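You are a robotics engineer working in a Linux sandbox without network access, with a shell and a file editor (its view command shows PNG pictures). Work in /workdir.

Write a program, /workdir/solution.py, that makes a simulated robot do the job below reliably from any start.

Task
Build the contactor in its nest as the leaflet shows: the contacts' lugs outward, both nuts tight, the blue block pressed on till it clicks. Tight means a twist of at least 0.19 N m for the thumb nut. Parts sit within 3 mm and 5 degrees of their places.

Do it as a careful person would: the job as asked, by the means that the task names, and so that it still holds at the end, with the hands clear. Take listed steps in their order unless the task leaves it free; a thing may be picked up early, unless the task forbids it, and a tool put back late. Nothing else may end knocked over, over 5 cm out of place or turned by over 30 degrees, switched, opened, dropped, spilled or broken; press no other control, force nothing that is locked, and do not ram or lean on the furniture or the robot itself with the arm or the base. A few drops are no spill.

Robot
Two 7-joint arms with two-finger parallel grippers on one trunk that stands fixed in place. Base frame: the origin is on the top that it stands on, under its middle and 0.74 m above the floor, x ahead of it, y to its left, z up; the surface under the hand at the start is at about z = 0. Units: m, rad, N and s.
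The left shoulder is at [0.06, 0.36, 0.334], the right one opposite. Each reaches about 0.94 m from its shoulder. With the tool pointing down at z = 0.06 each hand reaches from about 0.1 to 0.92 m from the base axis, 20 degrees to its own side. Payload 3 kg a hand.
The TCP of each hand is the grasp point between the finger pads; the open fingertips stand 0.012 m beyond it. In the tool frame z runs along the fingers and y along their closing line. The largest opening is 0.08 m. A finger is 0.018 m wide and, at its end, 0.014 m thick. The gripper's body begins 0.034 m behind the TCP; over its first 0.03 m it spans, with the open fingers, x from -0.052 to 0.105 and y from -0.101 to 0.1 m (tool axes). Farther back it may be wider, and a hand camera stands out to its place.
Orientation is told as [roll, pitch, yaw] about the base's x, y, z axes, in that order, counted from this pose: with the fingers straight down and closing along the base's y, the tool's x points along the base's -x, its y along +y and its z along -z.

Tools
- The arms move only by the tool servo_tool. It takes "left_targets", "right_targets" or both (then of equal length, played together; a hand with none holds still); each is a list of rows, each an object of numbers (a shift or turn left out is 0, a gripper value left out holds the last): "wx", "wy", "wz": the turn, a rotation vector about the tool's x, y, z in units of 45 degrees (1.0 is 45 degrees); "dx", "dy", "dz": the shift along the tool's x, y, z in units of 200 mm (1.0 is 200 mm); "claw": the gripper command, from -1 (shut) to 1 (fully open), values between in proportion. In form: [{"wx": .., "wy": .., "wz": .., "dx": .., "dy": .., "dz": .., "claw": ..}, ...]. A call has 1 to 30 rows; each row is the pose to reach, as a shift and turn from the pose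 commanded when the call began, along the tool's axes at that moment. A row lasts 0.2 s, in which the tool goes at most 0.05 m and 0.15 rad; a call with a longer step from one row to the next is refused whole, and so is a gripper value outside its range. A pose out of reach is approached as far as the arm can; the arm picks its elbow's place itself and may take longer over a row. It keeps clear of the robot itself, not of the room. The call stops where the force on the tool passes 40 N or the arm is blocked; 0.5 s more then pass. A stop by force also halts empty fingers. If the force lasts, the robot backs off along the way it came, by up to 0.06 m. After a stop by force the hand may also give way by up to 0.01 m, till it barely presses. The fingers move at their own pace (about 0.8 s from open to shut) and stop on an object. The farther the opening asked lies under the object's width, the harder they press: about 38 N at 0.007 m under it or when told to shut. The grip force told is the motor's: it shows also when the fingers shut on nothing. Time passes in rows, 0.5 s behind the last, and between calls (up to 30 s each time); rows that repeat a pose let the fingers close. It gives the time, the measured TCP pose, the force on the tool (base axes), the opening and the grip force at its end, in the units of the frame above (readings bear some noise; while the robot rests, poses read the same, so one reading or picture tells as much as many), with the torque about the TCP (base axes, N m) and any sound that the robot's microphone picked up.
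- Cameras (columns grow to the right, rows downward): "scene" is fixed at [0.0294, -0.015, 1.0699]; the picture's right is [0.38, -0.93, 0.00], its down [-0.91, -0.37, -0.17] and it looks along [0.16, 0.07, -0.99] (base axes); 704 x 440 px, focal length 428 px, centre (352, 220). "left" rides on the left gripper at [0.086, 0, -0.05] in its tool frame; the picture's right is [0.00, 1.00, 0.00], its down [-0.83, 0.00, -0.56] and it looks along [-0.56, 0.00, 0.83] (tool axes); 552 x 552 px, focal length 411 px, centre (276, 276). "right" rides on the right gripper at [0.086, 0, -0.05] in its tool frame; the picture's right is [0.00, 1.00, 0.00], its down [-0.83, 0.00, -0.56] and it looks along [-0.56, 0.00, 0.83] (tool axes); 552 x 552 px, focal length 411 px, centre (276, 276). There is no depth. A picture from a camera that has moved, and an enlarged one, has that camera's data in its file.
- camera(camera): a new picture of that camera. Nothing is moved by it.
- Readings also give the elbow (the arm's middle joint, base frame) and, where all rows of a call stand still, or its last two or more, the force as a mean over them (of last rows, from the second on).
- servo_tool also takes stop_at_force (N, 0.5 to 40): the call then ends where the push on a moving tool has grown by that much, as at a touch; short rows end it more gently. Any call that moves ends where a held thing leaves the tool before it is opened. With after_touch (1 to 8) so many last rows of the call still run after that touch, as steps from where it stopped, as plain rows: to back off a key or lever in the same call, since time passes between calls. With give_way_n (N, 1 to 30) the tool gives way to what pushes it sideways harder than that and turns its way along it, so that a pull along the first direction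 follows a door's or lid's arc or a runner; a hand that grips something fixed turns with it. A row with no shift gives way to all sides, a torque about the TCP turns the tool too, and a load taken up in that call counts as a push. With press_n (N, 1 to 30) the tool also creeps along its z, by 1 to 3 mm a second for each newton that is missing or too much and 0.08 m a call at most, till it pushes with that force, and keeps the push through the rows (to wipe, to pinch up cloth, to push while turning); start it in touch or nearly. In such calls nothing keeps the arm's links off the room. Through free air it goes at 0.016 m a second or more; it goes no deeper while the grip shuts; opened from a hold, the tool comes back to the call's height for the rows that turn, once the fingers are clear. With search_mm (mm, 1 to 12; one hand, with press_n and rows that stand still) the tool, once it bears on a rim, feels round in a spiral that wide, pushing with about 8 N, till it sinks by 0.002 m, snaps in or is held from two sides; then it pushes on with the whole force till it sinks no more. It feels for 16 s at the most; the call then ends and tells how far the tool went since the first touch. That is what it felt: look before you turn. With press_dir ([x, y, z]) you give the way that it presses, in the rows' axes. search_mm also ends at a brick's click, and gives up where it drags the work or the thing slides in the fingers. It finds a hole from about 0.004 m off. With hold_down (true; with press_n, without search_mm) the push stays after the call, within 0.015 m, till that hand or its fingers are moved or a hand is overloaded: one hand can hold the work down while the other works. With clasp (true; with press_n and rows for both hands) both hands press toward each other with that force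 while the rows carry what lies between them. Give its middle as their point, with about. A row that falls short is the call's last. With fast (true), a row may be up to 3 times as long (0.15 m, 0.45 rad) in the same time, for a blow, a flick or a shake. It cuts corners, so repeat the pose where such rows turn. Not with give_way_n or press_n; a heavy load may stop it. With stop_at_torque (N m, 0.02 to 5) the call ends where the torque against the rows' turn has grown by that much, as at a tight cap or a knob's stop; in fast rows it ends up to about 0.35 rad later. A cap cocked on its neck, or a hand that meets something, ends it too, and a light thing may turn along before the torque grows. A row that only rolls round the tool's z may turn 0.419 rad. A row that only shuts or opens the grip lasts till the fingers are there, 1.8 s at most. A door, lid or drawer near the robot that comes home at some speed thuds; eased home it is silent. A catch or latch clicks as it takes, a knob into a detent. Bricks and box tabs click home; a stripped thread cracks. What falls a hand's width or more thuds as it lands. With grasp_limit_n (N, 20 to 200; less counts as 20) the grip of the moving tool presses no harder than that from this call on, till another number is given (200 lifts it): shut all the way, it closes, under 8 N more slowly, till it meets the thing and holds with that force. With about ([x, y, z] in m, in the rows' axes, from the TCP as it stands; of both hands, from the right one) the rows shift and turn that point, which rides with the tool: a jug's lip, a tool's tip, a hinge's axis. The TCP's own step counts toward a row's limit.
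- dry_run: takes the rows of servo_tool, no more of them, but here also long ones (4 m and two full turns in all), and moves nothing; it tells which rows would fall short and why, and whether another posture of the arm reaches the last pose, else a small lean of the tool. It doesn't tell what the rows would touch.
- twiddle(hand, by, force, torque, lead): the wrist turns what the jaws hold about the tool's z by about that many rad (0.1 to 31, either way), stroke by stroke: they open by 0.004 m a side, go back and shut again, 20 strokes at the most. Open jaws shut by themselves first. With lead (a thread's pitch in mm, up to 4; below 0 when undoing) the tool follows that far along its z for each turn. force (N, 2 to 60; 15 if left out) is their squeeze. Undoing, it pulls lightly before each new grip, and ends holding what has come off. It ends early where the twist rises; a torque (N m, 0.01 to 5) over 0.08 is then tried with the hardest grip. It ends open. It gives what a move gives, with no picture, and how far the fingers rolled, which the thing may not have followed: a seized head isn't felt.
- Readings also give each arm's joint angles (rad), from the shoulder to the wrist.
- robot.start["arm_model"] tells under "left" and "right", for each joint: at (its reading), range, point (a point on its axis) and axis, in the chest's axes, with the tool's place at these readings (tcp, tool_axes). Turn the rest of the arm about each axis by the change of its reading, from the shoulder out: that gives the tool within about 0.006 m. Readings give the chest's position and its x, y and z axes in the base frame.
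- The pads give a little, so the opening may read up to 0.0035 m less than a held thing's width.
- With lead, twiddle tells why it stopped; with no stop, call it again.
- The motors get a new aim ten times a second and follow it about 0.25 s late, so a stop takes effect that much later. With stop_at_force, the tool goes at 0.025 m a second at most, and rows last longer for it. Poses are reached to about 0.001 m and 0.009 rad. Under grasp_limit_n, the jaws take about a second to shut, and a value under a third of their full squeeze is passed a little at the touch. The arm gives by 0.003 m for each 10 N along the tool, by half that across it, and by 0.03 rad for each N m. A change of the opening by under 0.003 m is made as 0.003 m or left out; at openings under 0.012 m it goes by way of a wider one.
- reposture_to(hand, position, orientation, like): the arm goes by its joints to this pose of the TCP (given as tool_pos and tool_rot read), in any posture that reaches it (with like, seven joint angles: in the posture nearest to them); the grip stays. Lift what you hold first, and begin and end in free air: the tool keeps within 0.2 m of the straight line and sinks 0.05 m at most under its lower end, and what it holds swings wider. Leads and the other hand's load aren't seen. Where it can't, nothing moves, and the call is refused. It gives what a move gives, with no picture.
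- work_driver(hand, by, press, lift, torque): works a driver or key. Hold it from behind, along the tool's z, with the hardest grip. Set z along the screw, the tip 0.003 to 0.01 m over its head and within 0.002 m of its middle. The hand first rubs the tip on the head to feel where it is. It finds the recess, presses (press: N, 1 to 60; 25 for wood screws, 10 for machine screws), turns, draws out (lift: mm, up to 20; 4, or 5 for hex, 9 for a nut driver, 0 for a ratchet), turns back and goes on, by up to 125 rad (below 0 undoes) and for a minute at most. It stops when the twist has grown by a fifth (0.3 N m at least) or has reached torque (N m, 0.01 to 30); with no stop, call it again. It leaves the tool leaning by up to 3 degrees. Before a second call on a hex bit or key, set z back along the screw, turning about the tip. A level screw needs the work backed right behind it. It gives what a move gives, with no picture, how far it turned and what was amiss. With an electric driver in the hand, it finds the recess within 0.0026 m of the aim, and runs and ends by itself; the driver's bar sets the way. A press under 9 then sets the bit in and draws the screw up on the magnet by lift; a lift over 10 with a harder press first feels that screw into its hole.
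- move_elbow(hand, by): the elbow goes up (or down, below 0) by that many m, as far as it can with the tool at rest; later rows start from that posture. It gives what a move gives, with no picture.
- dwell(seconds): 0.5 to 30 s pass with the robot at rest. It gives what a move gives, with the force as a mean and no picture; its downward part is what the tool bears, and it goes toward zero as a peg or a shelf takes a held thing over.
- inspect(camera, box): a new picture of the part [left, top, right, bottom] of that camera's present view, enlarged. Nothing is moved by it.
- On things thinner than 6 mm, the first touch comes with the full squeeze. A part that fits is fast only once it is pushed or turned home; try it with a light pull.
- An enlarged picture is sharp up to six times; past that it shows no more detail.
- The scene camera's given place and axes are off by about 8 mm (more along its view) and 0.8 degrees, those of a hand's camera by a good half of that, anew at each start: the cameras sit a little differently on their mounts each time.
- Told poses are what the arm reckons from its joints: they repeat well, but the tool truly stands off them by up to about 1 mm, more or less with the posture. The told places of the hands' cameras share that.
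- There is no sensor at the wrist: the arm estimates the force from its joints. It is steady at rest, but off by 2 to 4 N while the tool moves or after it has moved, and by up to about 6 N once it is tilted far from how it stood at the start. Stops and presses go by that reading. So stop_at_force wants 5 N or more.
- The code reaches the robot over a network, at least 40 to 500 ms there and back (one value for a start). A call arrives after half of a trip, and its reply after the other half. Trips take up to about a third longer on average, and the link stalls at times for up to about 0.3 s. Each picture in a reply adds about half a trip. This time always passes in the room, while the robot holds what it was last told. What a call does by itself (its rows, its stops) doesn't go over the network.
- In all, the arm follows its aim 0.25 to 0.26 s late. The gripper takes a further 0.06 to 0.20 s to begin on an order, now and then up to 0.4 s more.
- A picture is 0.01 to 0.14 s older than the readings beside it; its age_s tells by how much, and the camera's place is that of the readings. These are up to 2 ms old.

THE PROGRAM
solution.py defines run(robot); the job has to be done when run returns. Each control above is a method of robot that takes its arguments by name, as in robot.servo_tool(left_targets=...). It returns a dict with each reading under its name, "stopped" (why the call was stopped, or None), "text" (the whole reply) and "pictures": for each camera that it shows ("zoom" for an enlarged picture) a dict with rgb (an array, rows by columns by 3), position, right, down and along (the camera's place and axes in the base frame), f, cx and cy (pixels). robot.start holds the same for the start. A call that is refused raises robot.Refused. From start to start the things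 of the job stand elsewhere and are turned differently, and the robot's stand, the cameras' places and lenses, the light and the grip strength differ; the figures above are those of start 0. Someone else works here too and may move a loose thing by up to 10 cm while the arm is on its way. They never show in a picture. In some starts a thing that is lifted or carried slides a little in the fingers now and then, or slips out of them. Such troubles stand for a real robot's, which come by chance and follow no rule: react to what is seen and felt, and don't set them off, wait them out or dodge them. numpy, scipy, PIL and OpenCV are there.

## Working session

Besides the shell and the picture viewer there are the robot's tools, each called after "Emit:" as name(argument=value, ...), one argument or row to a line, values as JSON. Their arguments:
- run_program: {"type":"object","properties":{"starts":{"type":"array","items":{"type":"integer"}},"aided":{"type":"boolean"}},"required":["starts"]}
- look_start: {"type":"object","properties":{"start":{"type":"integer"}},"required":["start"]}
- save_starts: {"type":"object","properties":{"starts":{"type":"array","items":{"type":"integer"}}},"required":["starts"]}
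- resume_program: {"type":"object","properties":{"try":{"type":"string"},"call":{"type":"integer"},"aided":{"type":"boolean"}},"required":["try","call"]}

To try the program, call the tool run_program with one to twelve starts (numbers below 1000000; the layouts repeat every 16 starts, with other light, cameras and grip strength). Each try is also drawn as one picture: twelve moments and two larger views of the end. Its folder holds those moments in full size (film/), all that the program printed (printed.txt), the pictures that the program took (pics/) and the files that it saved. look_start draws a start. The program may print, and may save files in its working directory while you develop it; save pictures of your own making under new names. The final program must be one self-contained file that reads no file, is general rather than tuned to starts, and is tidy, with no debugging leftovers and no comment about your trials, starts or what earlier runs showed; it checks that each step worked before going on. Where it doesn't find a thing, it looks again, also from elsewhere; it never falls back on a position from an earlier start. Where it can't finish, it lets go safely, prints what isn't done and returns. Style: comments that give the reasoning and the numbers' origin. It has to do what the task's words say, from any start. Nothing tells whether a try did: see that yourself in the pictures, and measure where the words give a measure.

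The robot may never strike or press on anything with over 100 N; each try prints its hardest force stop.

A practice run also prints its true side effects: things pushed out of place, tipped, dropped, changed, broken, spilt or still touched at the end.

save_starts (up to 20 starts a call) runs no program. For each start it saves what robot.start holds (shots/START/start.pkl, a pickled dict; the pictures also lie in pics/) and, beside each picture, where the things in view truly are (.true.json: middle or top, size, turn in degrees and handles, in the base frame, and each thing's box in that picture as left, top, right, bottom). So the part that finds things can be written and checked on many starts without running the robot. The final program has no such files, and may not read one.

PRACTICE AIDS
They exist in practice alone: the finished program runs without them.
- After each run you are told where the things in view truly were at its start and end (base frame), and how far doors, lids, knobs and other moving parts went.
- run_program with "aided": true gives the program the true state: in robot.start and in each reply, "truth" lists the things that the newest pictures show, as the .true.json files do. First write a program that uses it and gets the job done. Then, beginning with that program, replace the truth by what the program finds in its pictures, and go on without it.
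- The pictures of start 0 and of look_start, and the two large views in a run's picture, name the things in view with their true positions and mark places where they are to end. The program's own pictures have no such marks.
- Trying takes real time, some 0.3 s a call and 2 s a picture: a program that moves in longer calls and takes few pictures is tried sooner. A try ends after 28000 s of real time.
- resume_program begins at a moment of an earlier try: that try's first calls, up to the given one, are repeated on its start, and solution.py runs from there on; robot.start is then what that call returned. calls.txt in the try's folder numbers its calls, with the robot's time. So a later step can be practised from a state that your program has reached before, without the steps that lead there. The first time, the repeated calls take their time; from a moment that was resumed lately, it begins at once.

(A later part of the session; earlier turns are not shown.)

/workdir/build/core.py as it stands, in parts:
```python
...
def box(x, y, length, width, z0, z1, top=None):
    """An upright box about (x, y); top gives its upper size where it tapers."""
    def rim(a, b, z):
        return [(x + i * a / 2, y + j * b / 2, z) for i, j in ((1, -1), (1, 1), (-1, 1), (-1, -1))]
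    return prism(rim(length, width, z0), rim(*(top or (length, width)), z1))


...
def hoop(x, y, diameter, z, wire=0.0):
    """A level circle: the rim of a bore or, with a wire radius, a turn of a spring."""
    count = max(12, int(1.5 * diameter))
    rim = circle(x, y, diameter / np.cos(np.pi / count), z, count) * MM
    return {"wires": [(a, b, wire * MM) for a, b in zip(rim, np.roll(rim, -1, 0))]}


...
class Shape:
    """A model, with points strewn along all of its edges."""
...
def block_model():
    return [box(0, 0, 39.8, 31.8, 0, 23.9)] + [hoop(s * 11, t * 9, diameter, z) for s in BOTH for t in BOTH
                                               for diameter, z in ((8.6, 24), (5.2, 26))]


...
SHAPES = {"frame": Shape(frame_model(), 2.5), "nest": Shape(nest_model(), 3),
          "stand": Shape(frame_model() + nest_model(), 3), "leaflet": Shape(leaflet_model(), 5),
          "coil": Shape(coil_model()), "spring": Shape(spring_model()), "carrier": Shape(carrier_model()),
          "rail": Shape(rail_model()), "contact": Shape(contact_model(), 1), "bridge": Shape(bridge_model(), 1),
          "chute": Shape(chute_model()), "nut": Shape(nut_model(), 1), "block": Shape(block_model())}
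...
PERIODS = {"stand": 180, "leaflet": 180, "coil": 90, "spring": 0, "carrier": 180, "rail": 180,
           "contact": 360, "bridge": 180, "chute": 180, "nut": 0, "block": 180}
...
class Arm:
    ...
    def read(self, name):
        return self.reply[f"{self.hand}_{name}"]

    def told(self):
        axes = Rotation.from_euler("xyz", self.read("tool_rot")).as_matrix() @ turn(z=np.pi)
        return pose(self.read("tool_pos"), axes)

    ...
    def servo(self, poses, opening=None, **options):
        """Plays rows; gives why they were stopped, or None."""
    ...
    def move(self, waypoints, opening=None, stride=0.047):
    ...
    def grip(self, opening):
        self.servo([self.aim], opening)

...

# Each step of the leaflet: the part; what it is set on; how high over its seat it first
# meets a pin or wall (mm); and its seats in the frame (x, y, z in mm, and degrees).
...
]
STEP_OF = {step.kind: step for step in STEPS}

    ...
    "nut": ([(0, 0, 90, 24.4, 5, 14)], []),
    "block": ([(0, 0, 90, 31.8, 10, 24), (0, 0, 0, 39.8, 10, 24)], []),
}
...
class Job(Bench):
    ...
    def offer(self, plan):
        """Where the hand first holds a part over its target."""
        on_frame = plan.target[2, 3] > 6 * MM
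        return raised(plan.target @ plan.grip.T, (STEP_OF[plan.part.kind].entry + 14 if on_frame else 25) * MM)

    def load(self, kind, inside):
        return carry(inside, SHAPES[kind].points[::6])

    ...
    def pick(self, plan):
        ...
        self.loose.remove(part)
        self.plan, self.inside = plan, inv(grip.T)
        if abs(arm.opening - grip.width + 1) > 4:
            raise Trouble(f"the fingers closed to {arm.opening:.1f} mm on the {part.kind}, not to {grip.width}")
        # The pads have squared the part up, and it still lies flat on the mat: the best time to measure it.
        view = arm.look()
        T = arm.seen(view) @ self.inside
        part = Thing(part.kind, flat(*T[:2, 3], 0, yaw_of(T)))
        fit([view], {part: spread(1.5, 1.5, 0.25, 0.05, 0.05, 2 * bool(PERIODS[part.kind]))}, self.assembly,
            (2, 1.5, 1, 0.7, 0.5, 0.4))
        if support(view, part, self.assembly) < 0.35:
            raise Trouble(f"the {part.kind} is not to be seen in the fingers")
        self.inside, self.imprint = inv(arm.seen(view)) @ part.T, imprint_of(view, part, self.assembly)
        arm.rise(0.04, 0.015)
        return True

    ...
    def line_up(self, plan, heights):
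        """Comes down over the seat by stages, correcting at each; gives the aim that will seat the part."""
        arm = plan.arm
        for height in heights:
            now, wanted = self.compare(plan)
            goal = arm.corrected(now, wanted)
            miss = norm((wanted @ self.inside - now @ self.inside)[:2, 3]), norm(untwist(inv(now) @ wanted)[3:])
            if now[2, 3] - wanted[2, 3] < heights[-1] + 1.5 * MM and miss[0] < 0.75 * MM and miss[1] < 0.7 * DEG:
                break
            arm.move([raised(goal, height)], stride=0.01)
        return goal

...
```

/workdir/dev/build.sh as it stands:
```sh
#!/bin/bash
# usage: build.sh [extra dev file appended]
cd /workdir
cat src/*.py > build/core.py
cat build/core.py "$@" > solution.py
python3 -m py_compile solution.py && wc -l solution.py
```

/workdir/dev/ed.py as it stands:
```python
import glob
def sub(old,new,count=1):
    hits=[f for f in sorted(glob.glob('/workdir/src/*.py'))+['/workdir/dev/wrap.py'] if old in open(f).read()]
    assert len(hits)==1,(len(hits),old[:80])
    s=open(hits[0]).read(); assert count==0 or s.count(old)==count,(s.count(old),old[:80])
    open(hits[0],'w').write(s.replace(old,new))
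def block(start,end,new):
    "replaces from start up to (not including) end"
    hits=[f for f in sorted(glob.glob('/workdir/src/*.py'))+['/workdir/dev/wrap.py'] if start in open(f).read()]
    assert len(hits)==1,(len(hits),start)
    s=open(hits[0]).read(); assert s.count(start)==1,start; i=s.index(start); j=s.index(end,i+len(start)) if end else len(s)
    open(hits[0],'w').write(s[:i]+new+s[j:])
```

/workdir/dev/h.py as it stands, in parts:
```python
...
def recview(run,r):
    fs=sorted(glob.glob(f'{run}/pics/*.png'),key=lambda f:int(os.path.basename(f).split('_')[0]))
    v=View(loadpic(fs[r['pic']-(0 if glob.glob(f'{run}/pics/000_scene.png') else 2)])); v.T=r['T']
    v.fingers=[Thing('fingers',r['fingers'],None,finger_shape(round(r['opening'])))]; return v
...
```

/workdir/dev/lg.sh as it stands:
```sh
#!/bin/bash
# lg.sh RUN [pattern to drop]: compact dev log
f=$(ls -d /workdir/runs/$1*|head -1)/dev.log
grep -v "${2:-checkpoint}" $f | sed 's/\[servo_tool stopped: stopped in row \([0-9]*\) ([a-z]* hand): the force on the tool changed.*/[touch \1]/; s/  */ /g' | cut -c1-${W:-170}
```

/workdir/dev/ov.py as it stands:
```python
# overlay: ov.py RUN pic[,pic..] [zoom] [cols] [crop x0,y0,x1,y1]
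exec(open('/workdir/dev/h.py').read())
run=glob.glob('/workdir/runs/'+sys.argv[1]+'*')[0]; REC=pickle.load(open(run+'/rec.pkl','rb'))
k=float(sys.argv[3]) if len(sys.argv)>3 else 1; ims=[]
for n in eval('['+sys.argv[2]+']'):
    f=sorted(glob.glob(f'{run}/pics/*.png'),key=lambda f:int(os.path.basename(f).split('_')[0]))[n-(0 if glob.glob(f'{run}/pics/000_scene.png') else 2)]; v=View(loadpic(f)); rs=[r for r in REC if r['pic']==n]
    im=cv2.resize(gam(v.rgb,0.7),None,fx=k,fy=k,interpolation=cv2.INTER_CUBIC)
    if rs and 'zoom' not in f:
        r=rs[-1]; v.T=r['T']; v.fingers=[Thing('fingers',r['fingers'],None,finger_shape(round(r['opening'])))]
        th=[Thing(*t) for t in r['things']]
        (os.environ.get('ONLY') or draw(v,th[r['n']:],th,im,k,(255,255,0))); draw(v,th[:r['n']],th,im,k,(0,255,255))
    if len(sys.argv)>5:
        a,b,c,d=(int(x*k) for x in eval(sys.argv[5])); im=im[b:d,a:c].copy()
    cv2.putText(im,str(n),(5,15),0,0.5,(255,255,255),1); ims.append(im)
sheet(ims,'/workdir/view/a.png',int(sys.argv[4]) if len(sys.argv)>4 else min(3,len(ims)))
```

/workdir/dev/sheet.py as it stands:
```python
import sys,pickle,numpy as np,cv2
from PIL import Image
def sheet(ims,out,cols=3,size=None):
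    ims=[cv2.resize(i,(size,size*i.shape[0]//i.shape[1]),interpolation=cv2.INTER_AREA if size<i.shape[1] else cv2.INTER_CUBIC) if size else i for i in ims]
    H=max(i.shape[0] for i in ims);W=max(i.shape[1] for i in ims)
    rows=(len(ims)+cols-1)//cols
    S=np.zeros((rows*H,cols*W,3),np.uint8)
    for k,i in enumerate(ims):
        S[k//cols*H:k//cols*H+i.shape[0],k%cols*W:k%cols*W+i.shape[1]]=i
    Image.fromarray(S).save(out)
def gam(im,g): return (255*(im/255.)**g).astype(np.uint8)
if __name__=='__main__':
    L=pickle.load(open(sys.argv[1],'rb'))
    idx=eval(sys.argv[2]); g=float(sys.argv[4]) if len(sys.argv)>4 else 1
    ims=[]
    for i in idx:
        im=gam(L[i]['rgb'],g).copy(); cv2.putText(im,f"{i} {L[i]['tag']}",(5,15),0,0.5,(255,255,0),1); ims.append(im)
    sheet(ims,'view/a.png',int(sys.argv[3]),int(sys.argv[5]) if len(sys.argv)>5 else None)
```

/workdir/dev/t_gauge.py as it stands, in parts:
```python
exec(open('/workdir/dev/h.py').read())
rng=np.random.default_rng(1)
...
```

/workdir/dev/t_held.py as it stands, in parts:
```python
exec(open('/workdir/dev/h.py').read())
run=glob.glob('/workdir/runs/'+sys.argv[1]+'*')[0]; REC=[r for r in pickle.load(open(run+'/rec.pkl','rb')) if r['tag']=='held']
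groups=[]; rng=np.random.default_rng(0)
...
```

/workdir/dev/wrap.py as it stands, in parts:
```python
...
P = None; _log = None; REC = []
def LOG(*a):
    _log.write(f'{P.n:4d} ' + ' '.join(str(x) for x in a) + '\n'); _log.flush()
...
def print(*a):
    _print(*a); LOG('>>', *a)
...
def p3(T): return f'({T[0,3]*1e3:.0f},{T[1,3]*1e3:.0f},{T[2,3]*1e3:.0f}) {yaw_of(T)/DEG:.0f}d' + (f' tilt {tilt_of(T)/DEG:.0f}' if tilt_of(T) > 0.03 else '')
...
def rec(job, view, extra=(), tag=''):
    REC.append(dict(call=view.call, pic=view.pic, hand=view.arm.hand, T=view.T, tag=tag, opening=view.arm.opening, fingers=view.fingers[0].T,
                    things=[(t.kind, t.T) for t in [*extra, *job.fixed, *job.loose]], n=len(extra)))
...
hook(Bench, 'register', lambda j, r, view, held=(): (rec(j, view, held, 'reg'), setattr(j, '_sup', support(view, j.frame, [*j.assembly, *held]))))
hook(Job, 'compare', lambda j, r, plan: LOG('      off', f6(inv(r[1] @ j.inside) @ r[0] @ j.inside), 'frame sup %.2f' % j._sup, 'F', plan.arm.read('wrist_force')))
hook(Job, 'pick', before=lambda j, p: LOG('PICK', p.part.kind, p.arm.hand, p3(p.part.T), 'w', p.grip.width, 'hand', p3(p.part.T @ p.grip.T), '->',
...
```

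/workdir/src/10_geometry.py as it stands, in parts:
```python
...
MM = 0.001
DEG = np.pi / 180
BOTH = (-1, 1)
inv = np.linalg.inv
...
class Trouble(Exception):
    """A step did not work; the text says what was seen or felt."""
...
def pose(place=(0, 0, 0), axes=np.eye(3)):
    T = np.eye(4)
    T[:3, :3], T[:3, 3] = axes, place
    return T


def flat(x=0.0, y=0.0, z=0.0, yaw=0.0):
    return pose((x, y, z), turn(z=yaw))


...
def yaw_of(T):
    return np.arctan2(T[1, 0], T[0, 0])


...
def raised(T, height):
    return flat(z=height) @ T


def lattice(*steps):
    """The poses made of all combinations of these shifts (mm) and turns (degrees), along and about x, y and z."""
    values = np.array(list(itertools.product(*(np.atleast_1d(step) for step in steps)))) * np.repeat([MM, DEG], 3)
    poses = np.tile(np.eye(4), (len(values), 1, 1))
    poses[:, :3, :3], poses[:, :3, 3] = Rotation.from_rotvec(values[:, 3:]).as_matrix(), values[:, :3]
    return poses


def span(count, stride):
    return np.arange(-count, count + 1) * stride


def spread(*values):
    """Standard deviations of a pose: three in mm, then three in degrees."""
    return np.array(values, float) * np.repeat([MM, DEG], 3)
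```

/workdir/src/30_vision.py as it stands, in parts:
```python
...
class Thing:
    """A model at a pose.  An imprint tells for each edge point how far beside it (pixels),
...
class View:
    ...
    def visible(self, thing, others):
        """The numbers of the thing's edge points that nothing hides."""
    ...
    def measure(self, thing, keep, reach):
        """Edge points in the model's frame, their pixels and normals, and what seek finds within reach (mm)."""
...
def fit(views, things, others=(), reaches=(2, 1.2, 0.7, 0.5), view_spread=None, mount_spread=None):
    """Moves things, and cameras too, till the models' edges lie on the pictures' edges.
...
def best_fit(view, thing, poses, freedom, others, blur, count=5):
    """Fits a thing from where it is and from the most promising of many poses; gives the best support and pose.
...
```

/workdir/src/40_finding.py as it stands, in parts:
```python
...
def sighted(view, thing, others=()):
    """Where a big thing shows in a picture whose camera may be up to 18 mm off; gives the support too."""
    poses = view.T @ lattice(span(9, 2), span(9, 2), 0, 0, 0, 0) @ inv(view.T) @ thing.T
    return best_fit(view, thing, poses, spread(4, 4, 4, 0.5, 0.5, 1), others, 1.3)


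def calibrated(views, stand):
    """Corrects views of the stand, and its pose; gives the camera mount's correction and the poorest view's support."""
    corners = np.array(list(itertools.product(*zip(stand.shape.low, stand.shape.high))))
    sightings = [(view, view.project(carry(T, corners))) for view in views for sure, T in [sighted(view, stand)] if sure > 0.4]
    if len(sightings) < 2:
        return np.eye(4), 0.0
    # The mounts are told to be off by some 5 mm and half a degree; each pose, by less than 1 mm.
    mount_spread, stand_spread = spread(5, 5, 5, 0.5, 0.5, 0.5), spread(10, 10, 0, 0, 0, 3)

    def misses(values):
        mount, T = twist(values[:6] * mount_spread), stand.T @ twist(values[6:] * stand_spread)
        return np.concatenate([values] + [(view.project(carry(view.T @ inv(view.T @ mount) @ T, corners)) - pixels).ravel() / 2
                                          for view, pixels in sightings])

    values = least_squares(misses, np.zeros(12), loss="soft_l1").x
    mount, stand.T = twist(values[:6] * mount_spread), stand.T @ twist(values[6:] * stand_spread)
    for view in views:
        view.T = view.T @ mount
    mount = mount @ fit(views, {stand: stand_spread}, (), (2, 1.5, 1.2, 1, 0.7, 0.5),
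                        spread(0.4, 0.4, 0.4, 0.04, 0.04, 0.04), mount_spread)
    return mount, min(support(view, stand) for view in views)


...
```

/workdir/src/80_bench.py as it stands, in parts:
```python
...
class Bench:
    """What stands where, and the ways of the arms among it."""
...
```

```bash
cd /workdir && cat > dev/t.py <<'EOF'
exec(open('/workdir/dev/ed.py').read())
sub('''lattice(span(9, 2), span(9, 2), 0, 0, 0, 0)''','''lattice(span(9, 2), span(9, 2), span(1, 10), 0, 0, 0)''')
sub('''    # The mounts are told to be off by some 5 mm and half a degree; each pose, by less than 1 mm.
    mount_spread, stand_spread = spread(5, 5, 5, 0.5, 0.5, 0.5)''','''    # The mounts are told to be off by some 5 mm (more along the view) and half a degree; each pose, by under 1 mm.
    mount_spread, stand_spread = spread(5, 5, 8, 0.5, 0.5, 0.5)''')
block('''        fit([view], {part: spread(1.5, 1.5, 0.25, 0.05''','''            raise Trouble(f"the {part.kind} is not to be seen in the fingers")''','''        slides = flat(*T[:2, 3], 0, yaw_of(T @ grip.T))
        poses = slides @ lattice(span(6, 1), span(2, 1), 0, 0, 0, 0) @ inv(slides) @ part.T
        freedom = spread(1.5, 1.5, 0.25, 0.05, 0.05, 2 * bool(PERIODS[part.kind]))
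        sureness, part.T = best_fit(view, part, poses, freedom, self.assembly, 0.6)
        if sureness < 0.4:
''')
block('''# Each step of the leaflet''','''STEP_OF =''','''# Each step of the leaflet: the part; what it is set on; how high over its seat it first meets a pin or
# wall, and how high it is clear of all near it (mm); and its seats in the frame (x, y, z in mm, and degrees).
Step = namedtuple("Step", "kind base entry clear seats")
STEPS = [
    Step("coil", "frame", 34, 48, [(0, 0, 12, 0)]),
    Step("spring", "frame", 6, 22, [(0, 0, 39.9, 0)]),
    Step("carrier", "frame", 5, 68, [(0, 0, 54.5, 0)]),
    Step("rail", "frame", 8, 34, [(0, y, 66, 0) for y in (-30, 30)]),
    Step("contact", "rail", 12, 28, [(x, y, 75.9, yaw) for y, yaw in ((-30, 0), (30, 180)) for x in (-30, 0, 30)]),
    Step("bridge", "carrier", 11.5, 26, [(x, 0, 82.9, 0) for x in (-30, 0, 30)]),
    Step("chute", "frame", 44, 58, [(0, 0, 75.9, 0)]),
    Step("nut", "frame", 12, 26, [(x, 0, 107.8, 0) for x in (-58, 58)]),
    Step("block", "chute", 7, 24, [(0, 0, 107.8, 0)]),
]
''')
sub('''(STEP_OF[plan.part.kind].entry + 14 if on_frame else 25)''','''(STEP_OF[plan.part.kind].clear if on_frame else 25)''')
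sub('''            arm.move([raised(goal, height)], stride=0.01)
''','''            across = [raised(goal, arm.aim[2, 3] - goal[2, 3])] * bool(miss[0] > 2 * MM)
            arm.move([*across, raised(goal, height)], stride=0.01)
''')
EOF
python3 dev/t.py; dev/build.sh dev/wrap.py dev/opt.py
```

```text
1668 solution.py
```

Emit:
run_program(
  starts=[0,2],
  aided=true,
)

```text
start 0: the program ran to its end; ended at 1391 s after 681 calls; force stops 0; side effects: none; picture: runs/017_start0/film.png
truly, at the start (base frame, m): magnet coil middle [0.3, 0.317, 0.014], turned -12.0 degrees; return spring middle [0.442, 0.133, 0.007], turned -48.0 degrees; contact carrier middle [0.239, 0.444, 0.02], turned 132.0 degrees; contact bridge middle [0.369, -0.081, 0.006], turned 96.0 degrees; contact bridge middle [0.366, -0.15, 0.006], turned -35.0 degrees; contact bridge middle [0.251, -0.18, 0.006], turned 157.0 degrees; terminal rail middle [0.078, 0.163, 0.011], turned 91.0 degrees; fixed contact middle [0.12, 0.059, 0.01], turned 20.0 degrees; fixed contact middle [0.181, -0.248, 0.01], turned 59.0 degrees; fixed contact middle [0.154, -0.035, 0.01], turned -130.0 degrees; terminal rail middle [0.382, 0.448, 0.011], turned 160.0 degrees; fixed contact middle [0.396, 0.031, 0.01], turned 64.0 degrees; fixed contact middle [0.301, 0.011, 0.01], turned 18.0 degrees; fixed contact middle [0.335, -0.288, 0.01], turned 68.0 degrees; arc chute middle [0.412, 0.276, 0.02], turned 110.0 degrees; thumb nut middle [0.097, -0.078, 0.007], turned -80.0 degrees
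truly, at the end (base frame, m): magnet coil middle [0.3, 0.15, 0.026], turned -179.0 degrees; return spring middle [0.299, 0.15, 0.047], turned 3.0 degrees; contact carrier middle [0.299, 0.15, 0.074], turned 90.0 degrees; contact bridge middle [0.299, 0.15, 0.089], turned 90.0 degrees; contact bridge middle [0.299, 0.121, 0.089], turned -90.0 degrees; contact bridge middle [0.299, 0.18, 0.089], turned 89.0 degrees; fixed contact middle [0.269, 0.12, 0.086], turned -89.0 degrees; fixed contact middle [0.269, 0.179, 0.086], turned -91.0 degrees; terminal rail middle [0.33, 0.15, 0.077], turned 90.0 degrees; fixed contact middle [0.331, 0.12, 0.085], turned 91.0 degrees; fixed contact middle [0.331, 0.15, 0.085], turned 89.0 degrees; fixed contact middle [0.332, 0.18, 0.085], turned 90.0 degrees; arc chute middle [0.3, 0.15, 0.095], turned 90.0 degrees; thumb nut middle [0.3, 0.208, 0.115], turned -123.0 degrees; thumb nut middle [0.3, 0.092, 0.115], turned 96.0 degrees; auxiliary block middle [0.301, 0.15, 0.121], turned -90.0 degrees
_joint angles: [1.456, 0.506, -0.297, 1.969, 0.246, 0.693, 2.077]
right_elbow: [0.1102, -0.1419, 0.572]
chest position: [0.0001, -0.0001, 0.334]
chest axes: [[1.0, 0.0, 0.0], [0.0, 1.0, 0.0], [0.0, 0.0, 1.0]]
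fingers rolled: 15.708
strokes: 6
time: 1350.2
left_tool_pos: [0.3997, 0.3798, 0.6798]
left_tool_rot: [0.0, -0.004, 0.0]
left_wrist_force: [1.8, 2.0, 0.7]
left_mean force: [1.73, 1.92, 0.69]
left_ft_torque: [-0.22, 0.36, -0.12]
left_opening: 0.0302
left_grasp_force: 0.0
left_joint angles: [-0.042, -0.456, -0.009, 1.606, -0.005, 1.99, -0.052]
left_elbow: [-0.0049, 0.358, 0.6539]
right_tool_pos: [0.3012, 0.2074, 0.1223]
right_tool_rot: [0.009, 0.025, -0.257]
right_wrist_force: [1.6, 0.2, 0.4]
right_mean force: [1.58, 0.1, 0.45]
right_ft_torque: [0.1, 0.17, 0.07]
right_opening: 0.0372
right_grasp_force: 0.0
right_joint angles: [1.159, 0.489, 0.005, 1.97, 0.037, 0.679, 1.393]
right_elbow: [0.1481, -0.1571, 0.5741]
chest position: [0.0001, -0.0001, 0.334]
chest axes: [[1.0, 0.0, 0.0], [0.0, 1.0, 0.0], [0.0, 0.0, 1.0]]
fingers rolled: 14.8
strokes: 7
stopped: the twist at the wrist rose to the torque asked for
nut sits [ 0.8 -0.2 -1.4 -0.  -0.3  0. ] 0.95
time: 1386.8
left_tool_pos: [0.3995, 0.3797, 0.6799]
left_tool_rot: [0.0, -0.004, 0.0]
left_wrist_force: [1.6, 2.3, 0.8]
left_mean force: [1.36, 2.21, 0.88]
left_ft_torque: [-0.24, 0.33, -0.12]
left_opening: 0.0302
left_grasp_force: 0.1
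left_joint angles: [-0.042, -0.456, -0.009, 1.606, -0.005, 1.99, -0.052]
left_elbow: [-0.0049, 0.358, 0.6539]
right_tool_pos: [0.2974, 0.1505, 0.1287]
right_tool_rot: [0.002, -0.006, -3.138]
right_wrist_force: [-8.4, -11.3, 29.5]
right_mean force: [-7.64, -10.55, 27.47]
right_ft_torque: [-0.14, -0.05, 0.29]
right_opening: 0.0393
right_grasp_force: 38.2
right_joint angles: [0.831, 0.37, 0.302, 2.169, -0.176, 0.628, -1.888]
right_elbow: [0.169, -0.205, 0.6]
right joints allow a turn about the tool's z of: [4.712, -2.269]
chest position: [-0.0, -0.0001, 0.334]
chest axes: [[1.0, 0.0, 0.0003], [0.0, 1.0, 0.0002], [-0.0003, -0.0002, 1.0]]
heard: snap
    self.build_in(plan)
  File "solution.py", line 1517, in build_in
    self.let_go()
  File "solution.py", line 1425, in let_go
    arm.rise(height, 0.015)
  File "solution.py", line 820, in rise
    self.move([raised(self.aim, height)], stride=stride)
  File "solution.py", line 817, in move
    raise Trouble(f"the {self.hand} arm stopped on its way: {stopped}")
<run_path>.Trouble: the right arm stopped on its way: it fell short

start 2: the program ran to its end; ended at 939 s after 534 calls; force stops 0; side effects: none; picture: runs/017_start2/film.png
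truly, at the start (base frame, m): magnet coil middle [0.417, 0.327, 0.014], turned -18.0 degrees; return spring middle [0.394, 0.081, 0.007], turned -88.0 degrees; contact carrier middle [0.108, 0.214, 0.02], turned 100.0 degrees; contact bridge middle [0.448, -0.237, 0.006], turned 48.0 degrees; contact bridge middle [0.343, -0.218, 0.006], turned 97.0 degrees; contact bridge middle [0.188, -0.266, 0.006], turned 83.0 degrees; terminal rail middle [0.227, 0.334, 0.011], turned 110.0 degrees; fixed contact middle [0.178, 0.109, 0.01], turned -171.0 degrees; fixed contact middle [0.136, 0.015, 0.01], turned -167.0 degrees; fixed contact middle [0.407, -0.122, 0.01], turned -145.0 degrees; terminal rail middle [0.251, 0.204, 0.011], turned 166.0 degrees; fixed contact middle [0.255, -0.377, 0.01], turned 102.0 degrees; fixed contact middle [0.184, -0.207, 0.01], turned -129.0 degrees; fixed contact middle [0.405, -0.068, 0.01], turned 75.0 degrees; arc chute middle [0.39, 0.199, 0.02], turned 60.0 degrees; thumb nut middle [0.523, -0.242, 0.007], turned -80.0 degrees
truly, at the end (base frame, m): contact carrier middle [0.3, 0.051, 0.074], turned 90.0 degrees; contact bridge middle [0.3, 0.021, 0.089], turned 90.0 degrees; contact bridge middle [0.3, 0.051, 0.089], turned 90.0 degrees; contact bridge middle [0.3, 0.081, 0.089], turned 90.0 degrees; terminal rail middle [0.33, 0.05, 0.077], turned 89.0 degrees; fixed contact middle [0.27, 0.08, 0.085], turned -90.0 degrees; fixed contact middle [0.331, 0.051, 0.086], turned 89.0 degrees; fixed contact middle [0.269, 0.051, 0.085], turned -91.0 degrees; terminal rail middle [0.27, 0.05, 0.077], turned -90.0 degrees; fixed contact middle [0.33, 0.021, 0.086], turned 90.0 degrees; fixed contact middle [0.27, 0.021, 0.085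], turned -91.0 degrees; fixed contact middle [0.331, 0.08, 0.086], turned 89.0 degrees; arc chute middle [0.3, 0.049, 0.095], turned 90.0 degrees; thumb nut middle [0.3, 0.108, 0.115], turned -122.0 degrees; thumb nut middle [0.3, -0.008, 0.115], turned 172.0 degrees; auxiliary block middle [0.3, 0.049, 0.121], turned -90.0 degrees
ght_joint angles: [0.934, 0.279, 0.157, 2.313, -0.063, 0.548, 1.869]
right_elbow: [0.1478, -0.2191, 0.6151]
chest position: [0.0001, -0.0, 0.334]
chest axes: [[1.0, 0.0, 0.0], [0.0, 1.0, 0.0], [0.0, 0.0, 1.0]]
fingers rolled: 15.708
strokes: 6
time: 907.8
left_tool_pos: [0.3999, 0.38, 0.6799]
left_tool_rot: [-0.005, 0.001, 0.0]
left_wrist_force: [-1.2, 0.8, 1.4]
left_mean force: [-1.14, 0.85, 1.35]
left_ft_torque: [-0.16, -0.44, -0.12]
left_opening: 0.0304
left_grasp_force: 0.1
left_joint angles: [-0.038, -0.452, -0.014, 1.6, -0.002, 1.995, -0.052]
left_elbow: [-0.004, 0.3591, 0.6539]
right_tool_pos: [0.3, 0.1084, 0.1251]
right_tool_rot: [0.002, -0.007, 1.646]
right_wrist_force: [1.1, 1.1, 0.3]
right_mean force: [1.09, 1.12, 0.34]
right_ft_torque: [-0.11, -0.18, 0.09]
right_opening: 0.0371
right_grasp_force: 0.0
right_joint angles: [0.545, 0.325, 0.531, 2.304, -0.293, 0.571, -0.346]
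right_elbow: [0.1821, -0.2369, 0.6109]
chest position: [0.0001, -0.0, 0.334]
chest axes: [[1.0, 0.0, 0.0], [0.0, 1.0, 0.0], [0.0, 0.0, 1.0]]
fingers rolled: 4.468
strokes: 5
stopped: the twist at the wrist rose to the torque asked for
nut sits [-0.   0.3  0.1 -0.2 -0.2 -0. ] 0.95
time: 935.4
left_tool_pos: [0.3996, 0.38, 0.6801]
left_tool_rot: [-0.003, 0.001, 0.0]
left_wrist_force: [-0.1, -0.1, 2.0]
left_mean force: [-0.11, -0.09, 1.87]
left_ft_torque: [-0.03, -0.21, -0.14]
left_opening: 0.0304
left_grasp_force: 0.1
left_joint angles: [-0.038, -0.452, -0.014, 1.6, -0.002, 1.995, -0.052]
left_elbow: [-0.004, 0.3591, 0.6539]
right_tool_pos: [0.303, 0.0499, 0.1301]
right_tool_rot: [0.0, -0.012, -0.01]
right_wrist_force: [-6.5, -8.9, 29.3]
right_mean force: [-5.88, -8.46, 27.49]
right_ft_torque: [-0.09, -0.09, 0.21]
right_opening: 0.0394
right_grasp_force: 34.1
right_joint angles: [0.269, 0.215, 0.733, 2.477, -0.312, 0.518, 1.272]
right_elbow: [0.1681, -0.2729, 0.63]
right joints allow a turn about the tool's z of: [0.873, -5.411]
chest position: [0.0, -0.0, 0.334]
chest axes: [[1.0, 0.0, 0.0003], [0.0, 1.0, 0.0001], [-0.0003, -0.0001, 1.0]]
heard: snap
    self.build_in(plan)
  File "solution.py", line 1517, in build_in
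    self.let_go()
  File "solution.py", line 1425, in let_go
    arm.rise(height, 0.015)
  File "solution.py", line 820, in rise
    self.move([raised(self.aim, height)], stride=stride)
  File "solution.py", line 817, in move
    raise Trouble(f"the {self.hand} arm stopped on its way: {stopped}")
<run_path>.Trouble: the right arm stopped on its way: it fell short
```

```bash
cd /workdir; for r in 017_start0 017_start2; do W=130 dev/lg.sh $r | grep -v "^left_\|^right_\|^chest\|^right joints\|   held\| held " | awk '/PICK nut/{f=1} f' | head -64 | cut -c1-110 | paste -sd'|' | sed 's/frame sup//g; s/the twist at the wrist rose to the torque asked for/TORQUE/g' | fold -w 4000; done; grep -n "right_tool_pos\|fingers rolled\|strokes" runs/017_start0/printed.txt | paste -sd' '
```

```text
 579 PICK nut right (159,164,-0) -0d w 24.4 hand (159,164,17) -160d -> (-58,0,108) -80d drop 0.0| 588 took 1.5 -0.2 0.2 -0.1 -0.2 -0.0 z 0.6 sup 0.86 open 23.9 pic 191| 592 off -0.1 1.6 27.4 0.0 0.2 -0.6  0.87 F [1.0, -1.3, -0.6]| 594 off -0.2 -0.0 19.1 -0.1 0.2 -0.0  0.87 F [0.0, -0.8, 0.6]| 596 off 0.0 0.0 15.4 -0.1 0.3 -0.0  0.88 F [-0.1, -0.9, 0.8]| 597 [touch 9]| 598 off 0.5 -0.1 4.9 -0.1 0.2 0.1  0.90 F [0.7, -0.4, 0.0]| 599 >> time: 936.6|fingers rolled: 16.93|strokes: 6| 600 >> time: 998.3|fingers rolled: 15.708|strokes: 6| 601 [twiddle stopped: TORQUE]| 601 >> time: 1055.8|fingers rolled: 7.435|strokes: 6|stopped: TORQUE| 604 >> nut sits [-0.6 0.3 -0.6 -0.3 0.4 0. ] 0.85| 609 PICK nut left (98,-78,0) 0d w 24.4 hand (98,-78,17) -40d -> MAT (140,-40,0) 0d drop 0| 617 took -0.2 -0.1 -0.3 -0.0 0.1 0.0 z 0.2 sup 0.98 open 23.2 pic 198| 623 [touch 5]| 631 PICK nut right (141,-40,-0) -0d w 24.4 hand (141,-40,17) -40d -> (58,-0,108) -80d drop 0.0| 640 took 1.1 -0.2 0.5 0.3 0.3 -0.0 z 0.2 sup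 0.92 open 23.2 pic 203| 644 off 1.5 2.5 27.1 0.3 -0.3 -0.5  0.75 F [0.5, 1.6, -0.2]| 646 off -0.0 -0.6 19.1 0.3 0.1 0.0  0.77 F [2.8, 0.3, 0.8]| 648 off -0.4 0.6 14.6 -0.3 0.6 0.5  0.83 F [1.8, 0.5, 0.2]| 650 off -0.2 -0.3 14.3 -0.2 0.1 0.1  0.83 F [1.3, 0.4, 0.2]| 651 [touch 9]| 652 off -0.7 0.4 4.1 0.3 -0.2 0.1  0.91 F [1.9, -0.3, 0.9]| 653 >> time: 1210.3|fingers rolled: 19.373|strokes: 7| 654 >> time: 1272.0|fingers rolled: 15.708|strokes: 6| 655 [twiddle stopped: TORQUE]| 655 >> time: 1350.2|fingers rolled: 14.8|strokes: 7|stopped: TORQUE| 658 >> nut sits [ 0.8 -0.2 -1.4 -0. -0.3 0. ] 0.95| 659 PICK block right (200,55,0) 168d w 39.8 hand (200,55,22) -102d -> (0,0,108) 180d drop 0.0| 666 took 2.7 -0.1 -0.1 -0.0 -0.1 -0.3 z 0.4 sup 0.42 open 39.3 pic 211| 670 off -2.1 2.4 24.3 0.2 -0.1 -0.2  0.87 F [-0.4, -0.3, 0.6]| 672 off -0.0 0.6 15.0 0.2 -0.1 -0.3  0.80 F [-0.3, -0.6, 0.9]| 674 off 0.4 -0.7 9.8 0.3 -0.0 0.5  0.79 F [1.0, -0.2, 0.7]| 676 off -0.1 0.2 9.1 -0.1 -0.2 0.1  0.81 F [-0.1, -0.9, 0.8]| 677 [touch 7]| 678 off -0.1 -0.2 0.9 -0.2 -0.2 0.0  0.89 F [-0.9, -0.6, 2.3]| 679 [sound] heard snap| 679 >> time: 1386.8|heard: snap| 681 >> self.build_in(plan)| File "solution.py", line 1517, in build_in| self.let_go()| File "solution.py", line 1425, in let_go| arm.rise(height, 0.015)| File "solution.py", line 820, in rise| self.move([raised(self.aim, height)], stride=stride)| File "solution.py", line 817, in move| raise Trouble(f"the {self.hand} arm stopped on its way: {stopped}")|<run_path>.Trouble: the right arm stopped on its way: it fell short|
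 461 PICK nut left (263,-161,0) -0d w 24.4 hand (263,-161,17) 40d -> (-58,0,108) -100d drop 0.0| 468 took -0.8 0.0 0.3 -0.0 0.2 -0.0 z 0.5 sup 0.98 open 23.8 pic 155| 472 off -0.7 -2.0 25.6 0.1 -0.2 0.4  0.78 F [0.9, 0.5, 1.4]| 474 off 0.1 -0.2 18.9 0.2 -0.2 -0.1  0.78 F [1.0, -0.7, 1.9]| 476 off 0.0 -0.2 14.0 0.2 -0.3 -0.1  0.88 F [0.0, -0.4, 2.5]| 477 [touch 8]| 478 off -0.7 -0.5 4.5 -0.0 -0.1 -0.2  0.95 F [-0.5, 2.1, 3.5]| 479 >> time: 601.9|fingers rolled: 18.151|strokes: 7| 480 >> time: 663.8|fingers rolled: 15.708|strokes: 6| 481 [twiddle stopped: TORQUE]| 481 >> time: 709.7|fingers rolled: 6.336|strokes: 5|stopped: TORQUE| 484 >> nut sits [-0.2 0.1 0.5 -0. -0.2 -0. ] 0.96| 488 PICK nut right (522,-244,-0) -0d w 24.4 hand (522,-244,17) -80d -> (58,0,108) -80d drop 0.0| 495 took -0.6 -0.7 0.4 -0.1 0.2 0.0 z 0.5 sup 0.94 open 23.0 pic 162| 499 off -0.6 -0.8 25.7 -0.1 0.0 0.4  0.70 F [-0.4, 1.6, 0.2]| 501 off -0.6 0.3 18.5 -0.1 0.0 -0.1  0.54 F [1.1, 0.8, -0.6]| 503 off 0.4 0.5 15.4 -0.1 0.0 -0.1  0.76 F [1.6, 1.8, 0.1]| 504 [touch 9]| 505 off -0.4 0.9 4.5 -0.1 0.0 -0.0  0.00 F [0.3, 0.5, 1.3]| 506 >> time: 801.9|fingers rolled: 18.326|strokes: 7| 507 >> time: 862.7|fingers rolled: 15.708|strokes: 6| 508 [twiddle stopped: TORQUE]| 508 >> time: 907.8|fingers rolled: 4.468|strokes: 5|stopped: TORQUE| 511 >> nut sits [-0. 0.3 0.1 -0.2 -0.2 -0. ] 0.95| 512 PICK block right (232,-81,0) 125d w 39.8 hand (232,-81,22) -145d -> (-0,0,108) 0d drop 0.0| 521 took 3.2 -0.6 0.1 0.1 -0.3 0.2 z 0.4 sup 0.43 open 39.4 pic 170| 525 off -0.8 2.8 22.6 0.3 -0.4 1.2  0.74 F [0.7, 1.3, -0.5]| 527 off -0.2 -1.4 14.4 -0.2 0.0 0.2  0.79 F [1.3, 2.2, 0.4]| 529 off -0.3 -0.2 9.9 -0.2 0.0 0.1  0.80 F [-0.4, 1.1, -0.7]| 530 [touch 7]| 531 off -0.1 -0.5 0.6 -0.2 0.0 0.2  0.83 F [0.5, 1.7, 0.1]| 532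 [sound] heard snap| 532 >> time: 935.4|heard: snap| 534 >> self.build_in(plan)| File "solution.py", line 1517, in build_in| self.let_go()| File "solution.py", line 1425, in let_go| arm.rise(height, 0.015)| File "solution.py", line 820, in rise| self.move([raised(self.aim, height)], stride=stride)| File "solution.py", line 817, in move| raise Trouble(f"the {self.hand} arm stopped on its way: {stopped}")|<run_path>.Trouble: the right arm stopped on its way: it fell short|| 534 END real 933 cpu 49
26:right_tool_pos: [0.3, 0.0919, 0.1268] 37:fingers rolled: 16.93 38:strokes: 6 49:right_tool_pos: [0.3001, 0.092, 0.1236] 60:fingers rolled: 15.708 61:strokes: 6 72:right_tool_pos: [0.3001, 0.0915, 0.123] 83:fingers rolled: 7.435 84:strokes: 6 97:right_tool_pos: [0.2999, 0.2076, 0.1246] 108:fingers rolled: 19.373 109:strokes: 7 120:right_tool_pos: [0.3001, 0.2074, 0.1235] 131:fingers rolled: 15.708 132:strokes: 6 143:right_tool_pos: [0.3012, 0.2074, 0.1223] 154:fingers rolled: 14.8 155:strokes: 7 168:right_tool_pos: [0.2974, 0.1505, 0.1287]
```

View /workdir/runs/017_start0/film.png

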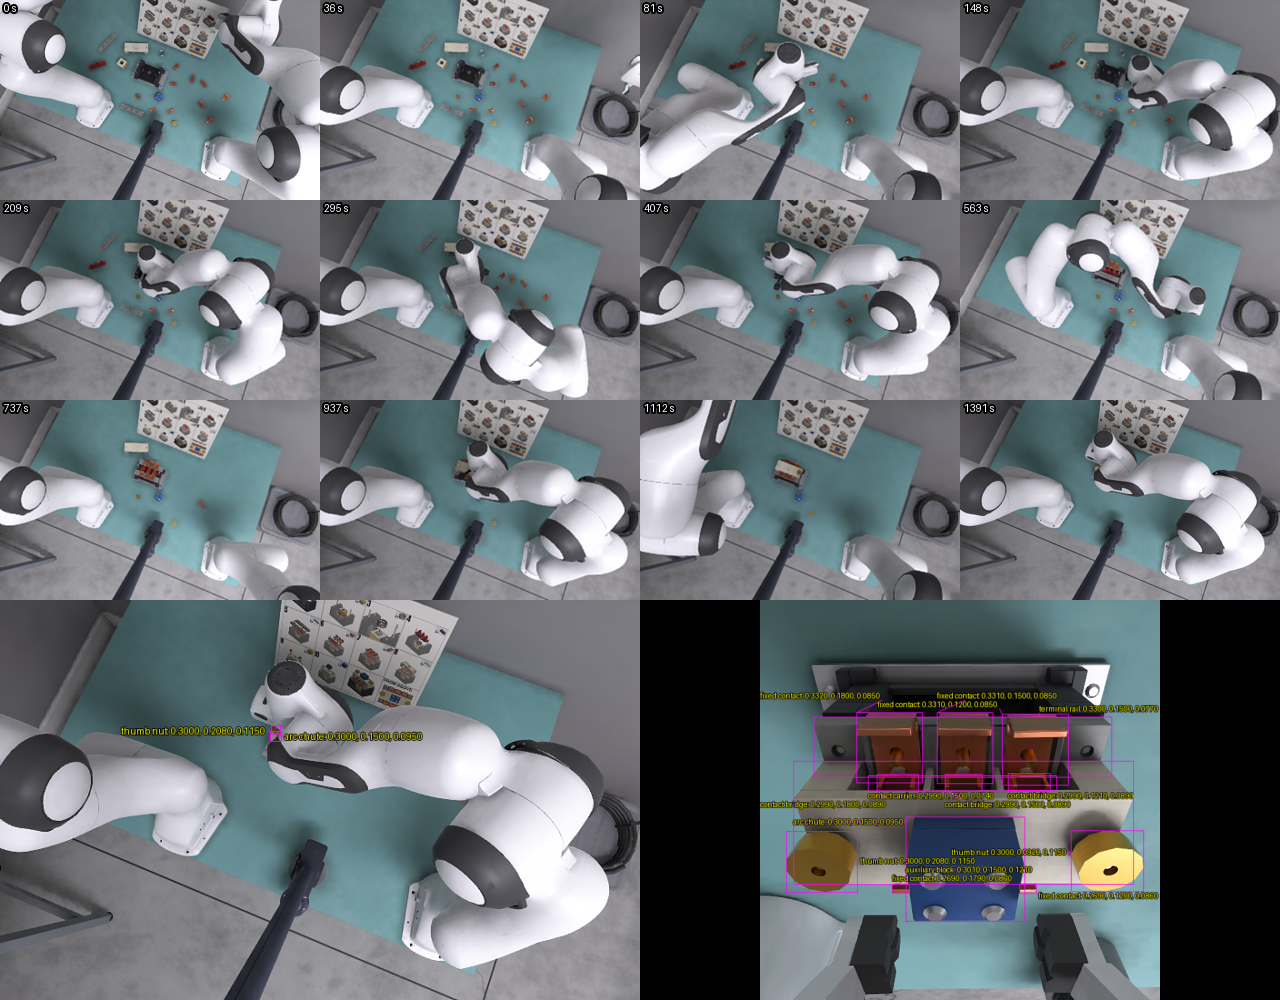

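```bash
cd /workdir && python3 dev/ov.py 017_start2 169,170,174 1.7 3 "(130,190,420,550)"
```

```text
(no output)
```

View /workdir/view/a.png

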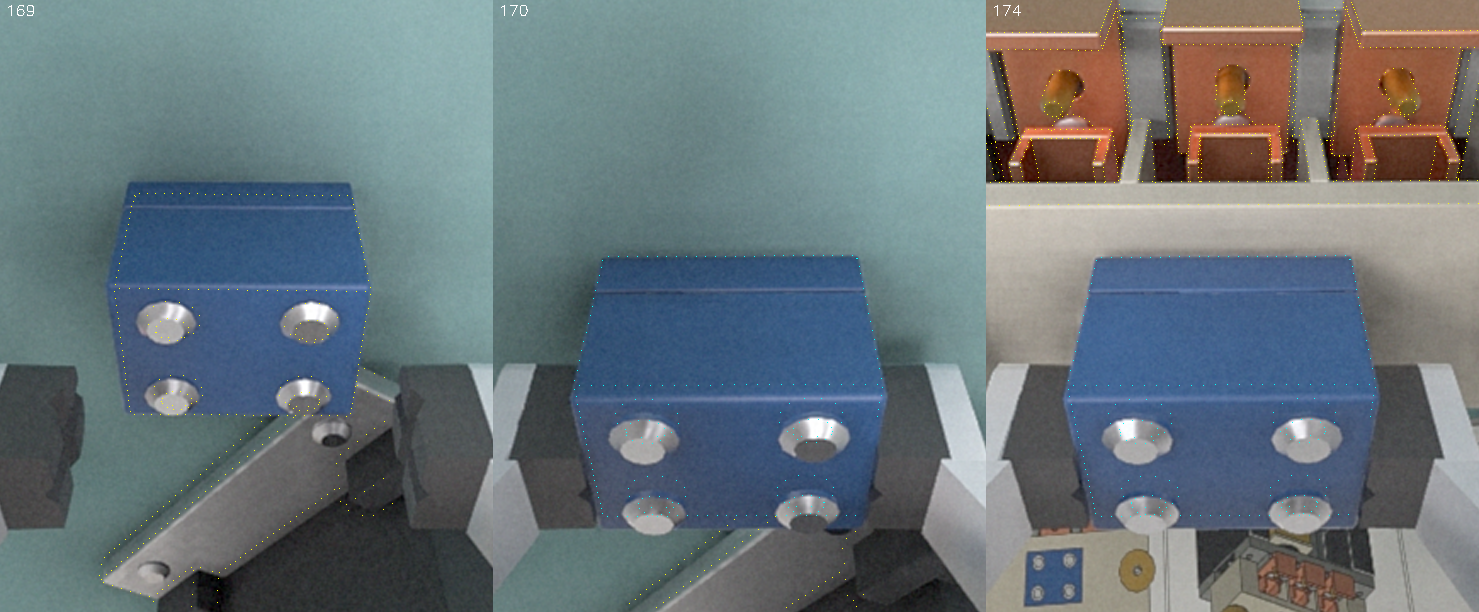

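```bash
cd /workdir && python3 -c "
import json
for t in json.load(open('shots/2/pics/000_scene.true.json'))['things']:
    if t['name'] in ('auxiliary block',): print(t)
"; cat > dev/t.py <<'EOF'
exec(open('/workdir/dev/h.py').read())
data=[]
for name,pics in (('017_start2',(168,169,170)),('017_start0',(209,210,211))):
    run=glob.glob('/workdir/runs/'+name+'*')[0]
    for r in pickle.load(open(run+'/rec.pkl','rb')):
        b=[t for t in r['things'] if t[0]=='block']
        if r['pic'] in pics and b: data.append((recview(run,r),b[0][1]))
def model(L,W,H): return [box(0, 0, L, W, 0, H)] + [hoop(s * 11, t * 9, diameter, z) for s in BOTH for t in BOTH for diameter, z in ((8.6, H), (5.2, H+2))]
for L,W,H in [(39.8,31.8,h) for h in (22,24,25,26,27,28)]+[(39.8,w,24) for w in (30,34)]:
    SHAPES['block']=Shape(model(L,W,H)); out=[]
    for v,T in data:
        t=Thing('block',T); P=pose(T[:3,3])@lattice(span(3,1.5),span(3,1.5),span(3,1.5),0,0,0)@inv(pose(T[:3,3]))@T
        s,T2=best_fit(v,t,P,spread(3,3,3,0.05,0.05,2),[],0.75)
        out.append(f'{s:.2f} z{T2[2,3]*1e3:.1f}')
    print(L,W,H,out)
EOF
python3 dev/t.py
```

```text
39.8 31.8 22 ['0.72 z4.7', '0.68 z4.7', '0.65 z5.4', '0.00 z0.0', '0.69 z4.5', '0.59 z4.9']
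39.8 31.8 24 ['0.73 z2.7', '0.69 z2.8', '0.66 z3.5', '0.00 z0.0', '0.71 z2.6', '0.60 z2.9']
39.8 31.8 25 ['0.72 z1.8', '0.70 z1.8', '0.67 z2.4', '0.00 z0.0', '0.71 z1.6', '0.60 z1.8']
39.8 31.8 26 ['0.77 z1.1', '0.76 z1.0', '0.72 z1.6', '0.00 z0.0', '0.77 z0.8', '0.73 z0.8']
39.8 31.8 27 ['0.82 z-0.2', '0.80 z-0.3', '0.70 z0.1', '0.00 z0.0', '0.80 z-0.5', '0.61 z0.2']
39.8 31.8 28 ['0.72 z-1.4', '0.68 z-1.2', '0.72 z-0.5', '0.00 z0.0', '0.69 z-1.6', '0.59 z-1.0']
39.8 30 24 ['0.69 z3.3', '0.62 z3.1', '0.57 z4.1', '0.00 z0.0', '0.60 z3.1', '0.56 z3.0']
39.8 34 24 ['0.72 z2.5', '0.66 z2.3', '0.61 z2.9', '0.00 z0.0', '0.65 z2.1', '0.66 z2.9']
```

```bash
cd /workdir && python3 - <<'EOF'
s=open('dev/t.py').read()
s=s[:s.index('def model')]+'''
data=[d for i,d in enumerate(data) if i!=3]
def model(L=39.8,W=31.8,H=26,sx=11,sy=9,d0=8.6,d1=5.2,h=2): return [box(0, 0, L, W, 0, H)] + [hoop(s * sx, t * sy, diameter, z) for s in BOTH for t in BOTH for diameter, z in ((d0, H), (d1, H+h))]
SHAPES['block']=Shape(model()); st=[]
for v,T in data:
    t=Thing('block',T); P=pose(T[:3,3])@lattice(span(3,1.5),span(3,1.5),span(3,1.5),0,0,0)@inv(pose(T[:3,3]))@T
    st.append(best_fit(v,t,P,spread(3,3,3,0.05,0.05,2),[],0.75)[1])
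def rate(p):
    SHAPES['block']=Shape(model(**p)); out=[]; zs=[]
    for (v,_),T in zip(data,st):
        t=Thing('block',T); fit([v],{t:spread(3,3,3,0.05,0.05,2)},[],(1,0.7,0.5,0.4)); *_,o,c=v.measure(t,v.visible(t,[]),0.7); out.append(np.mean(c*np.exp(-(o/0.8)**2))); zs.append(t.T[2,3]*1e3)
    return np.mean(out),np.round(zs,1)
p=dict(L=39.8,W=31.8,H=26,sx=11,sy=9,d0=8.6,d1=5.2,h=2)
for it in range(3):
    for k in p:
        p=max(({**p,k:round(p[k]+d,2)} for d in (-0.4,-0.2,0,0.2,0.4)),key=lambda q:rate(q)[0])
    print(p,rate(p))
'''
open('dev/t.py','w').write(s)
EOF
python3 dev/t.py
```

```text
{'L': 39.4, 'W': 32.2, 'H': 26, 'sx': 11, 'sy': 9, 'd0': 8.8, 'd1': 5.4, 'h': 2} (np.float64(0.6052613569780081), array([1.7, 1.5, 1.7, 1.4, 1.3]))
{'L': 39.2, 'W': 32.4, 'H': 26, 'sx': 11, 'sy': 9, 'd0': 8.6, 'd1': 5.4, 'h': 2} (np.float64(0.6146896431697385), array([1.9, 1.6, 1.8, 1.5, 1.5]))
{'L': 39.2, 'W': 32.2, 'H': 26, 'sx': 11, 'sy': 9, 'd0': 8.6, 'd1': 5.4, 'h': 2} (np.float64(0.6154516503391417), array([2. , 1.7, 1.8, 1.6, 1.5]))
```

```bash
cd /workdir && cat > dev/t.py <<'EOF'
exec(open('/workdir/dev/ed.py').read())
sub('''    return [box(0, 0, 39.8, 31.8, 0, 23.9)] + [hoop(s * 11, t * 9, diameter, z) for s in BOTH for t in BOTH
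                                               for diameter, z in ((8.6, 24), (5.2, 26))]''','''    return [box(0, 0, 39.8, 32, 0, 26.2)] + [hoop(s * 11, t * 9, diameter, z) for s in BOTH for t in BOTH
                                             for diameter, z in ((8.6, 26.2), (5.4, 28.2))]''')
sub('''(0, 0, 90, 31.8, 10, 24), (0, 0, 0, 39.8, 10, 24)''','''(0, 0, 90, 32, 12, 26), (0, 0, 0, 39.8, 12, 26)''')
EOF
python3 dev/t.py; cat > dev/e7.py <<'EOF'
STEPS[:] = [s for s in STEPS if s.kind in ('rail', 'chute', 'nut', 'block')]
Bench.wanted = lambda self: Counter(dict(coil=1, spring=1, carrier=1, rail=2, contact=6, bridge=3, chute=1, nut=2, block=1)) - Counter(part.kind for part in self.placed)
Job.make_room = lambda self: None
def st(arm, tag):
    r = arm.reply; LOG(tag, 't', r['time'], p3(arm.told()), 'z %.1f' % (arm.told()[2, 3] * 1e3), 'F', arm.read('wrist_force'), 'M', arm.read('ft_torque'), 'open %.1f' % arm.opening, r.get('fingers rolled'), r.get('strokes'), r.get('heard'), r['stopped'])
def nuts(arm):
    r = P.camera(camera=arm.hand); LOG('      ', [(t['centre'], t['yaw']) for t in r.get('truth', []) if 'nut' in t['name'] and t['centre'][2] > 0.1])
N = [0]
def tighten(self, plan):
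    arm = plan.arm; N[0] += 1; st(arm, 'begin'); nuts(arm)
    for _ in range(8):
        arm.reply = self.robot.twiddle(hand=arm.hand, by=31, force=(30 if N[0] == 1 else 15), torque=(0.08 if N[0] == 1 else 0.3), lead=0.8)
        st(arm, 'twiddle'); nuts(arm)
        if arm.reply['stopped']: break
    arm.aim = arm.told(); arm.servo([arm.aim] * 3); st(arm, 'open'); arm.grip(0); arm.servo([arm.aim] * 3); st(arm, 'shut')
    for i in range(14):
        arm.servo([arm.aim @ flat(yaw=(-2.5 if N[0] == 1 else 1.5) * DEG * (1 if i < 6 or N[0] == 2 else 3))] * 4); st(arm, 'roll')
        if i % 3 == 2: nuts(arm)
        if N[0] == 2 and i == 6: break
Job.tighten = tighten
def press(self, plan):
    arm = plan.arm; st(arm, 'before')
    arm.servo([arm.aim] * 15, press_n=20); st(arm, 'pressed')
    arm.reply = self.robot.dwell(seconds=1); st(arm, 'dwell')
    arm.servo([arm.aim] * 3); st(arm, 'still')
    for i in range(5):
        arm.servo([raised(arm.aim, 2 * MM)] * 3); st(arm, 'up')
Job.press = press
EOF
dev/build.sh dev/wrap.py dev/e7.py
```

```text
1695 solution.py
```

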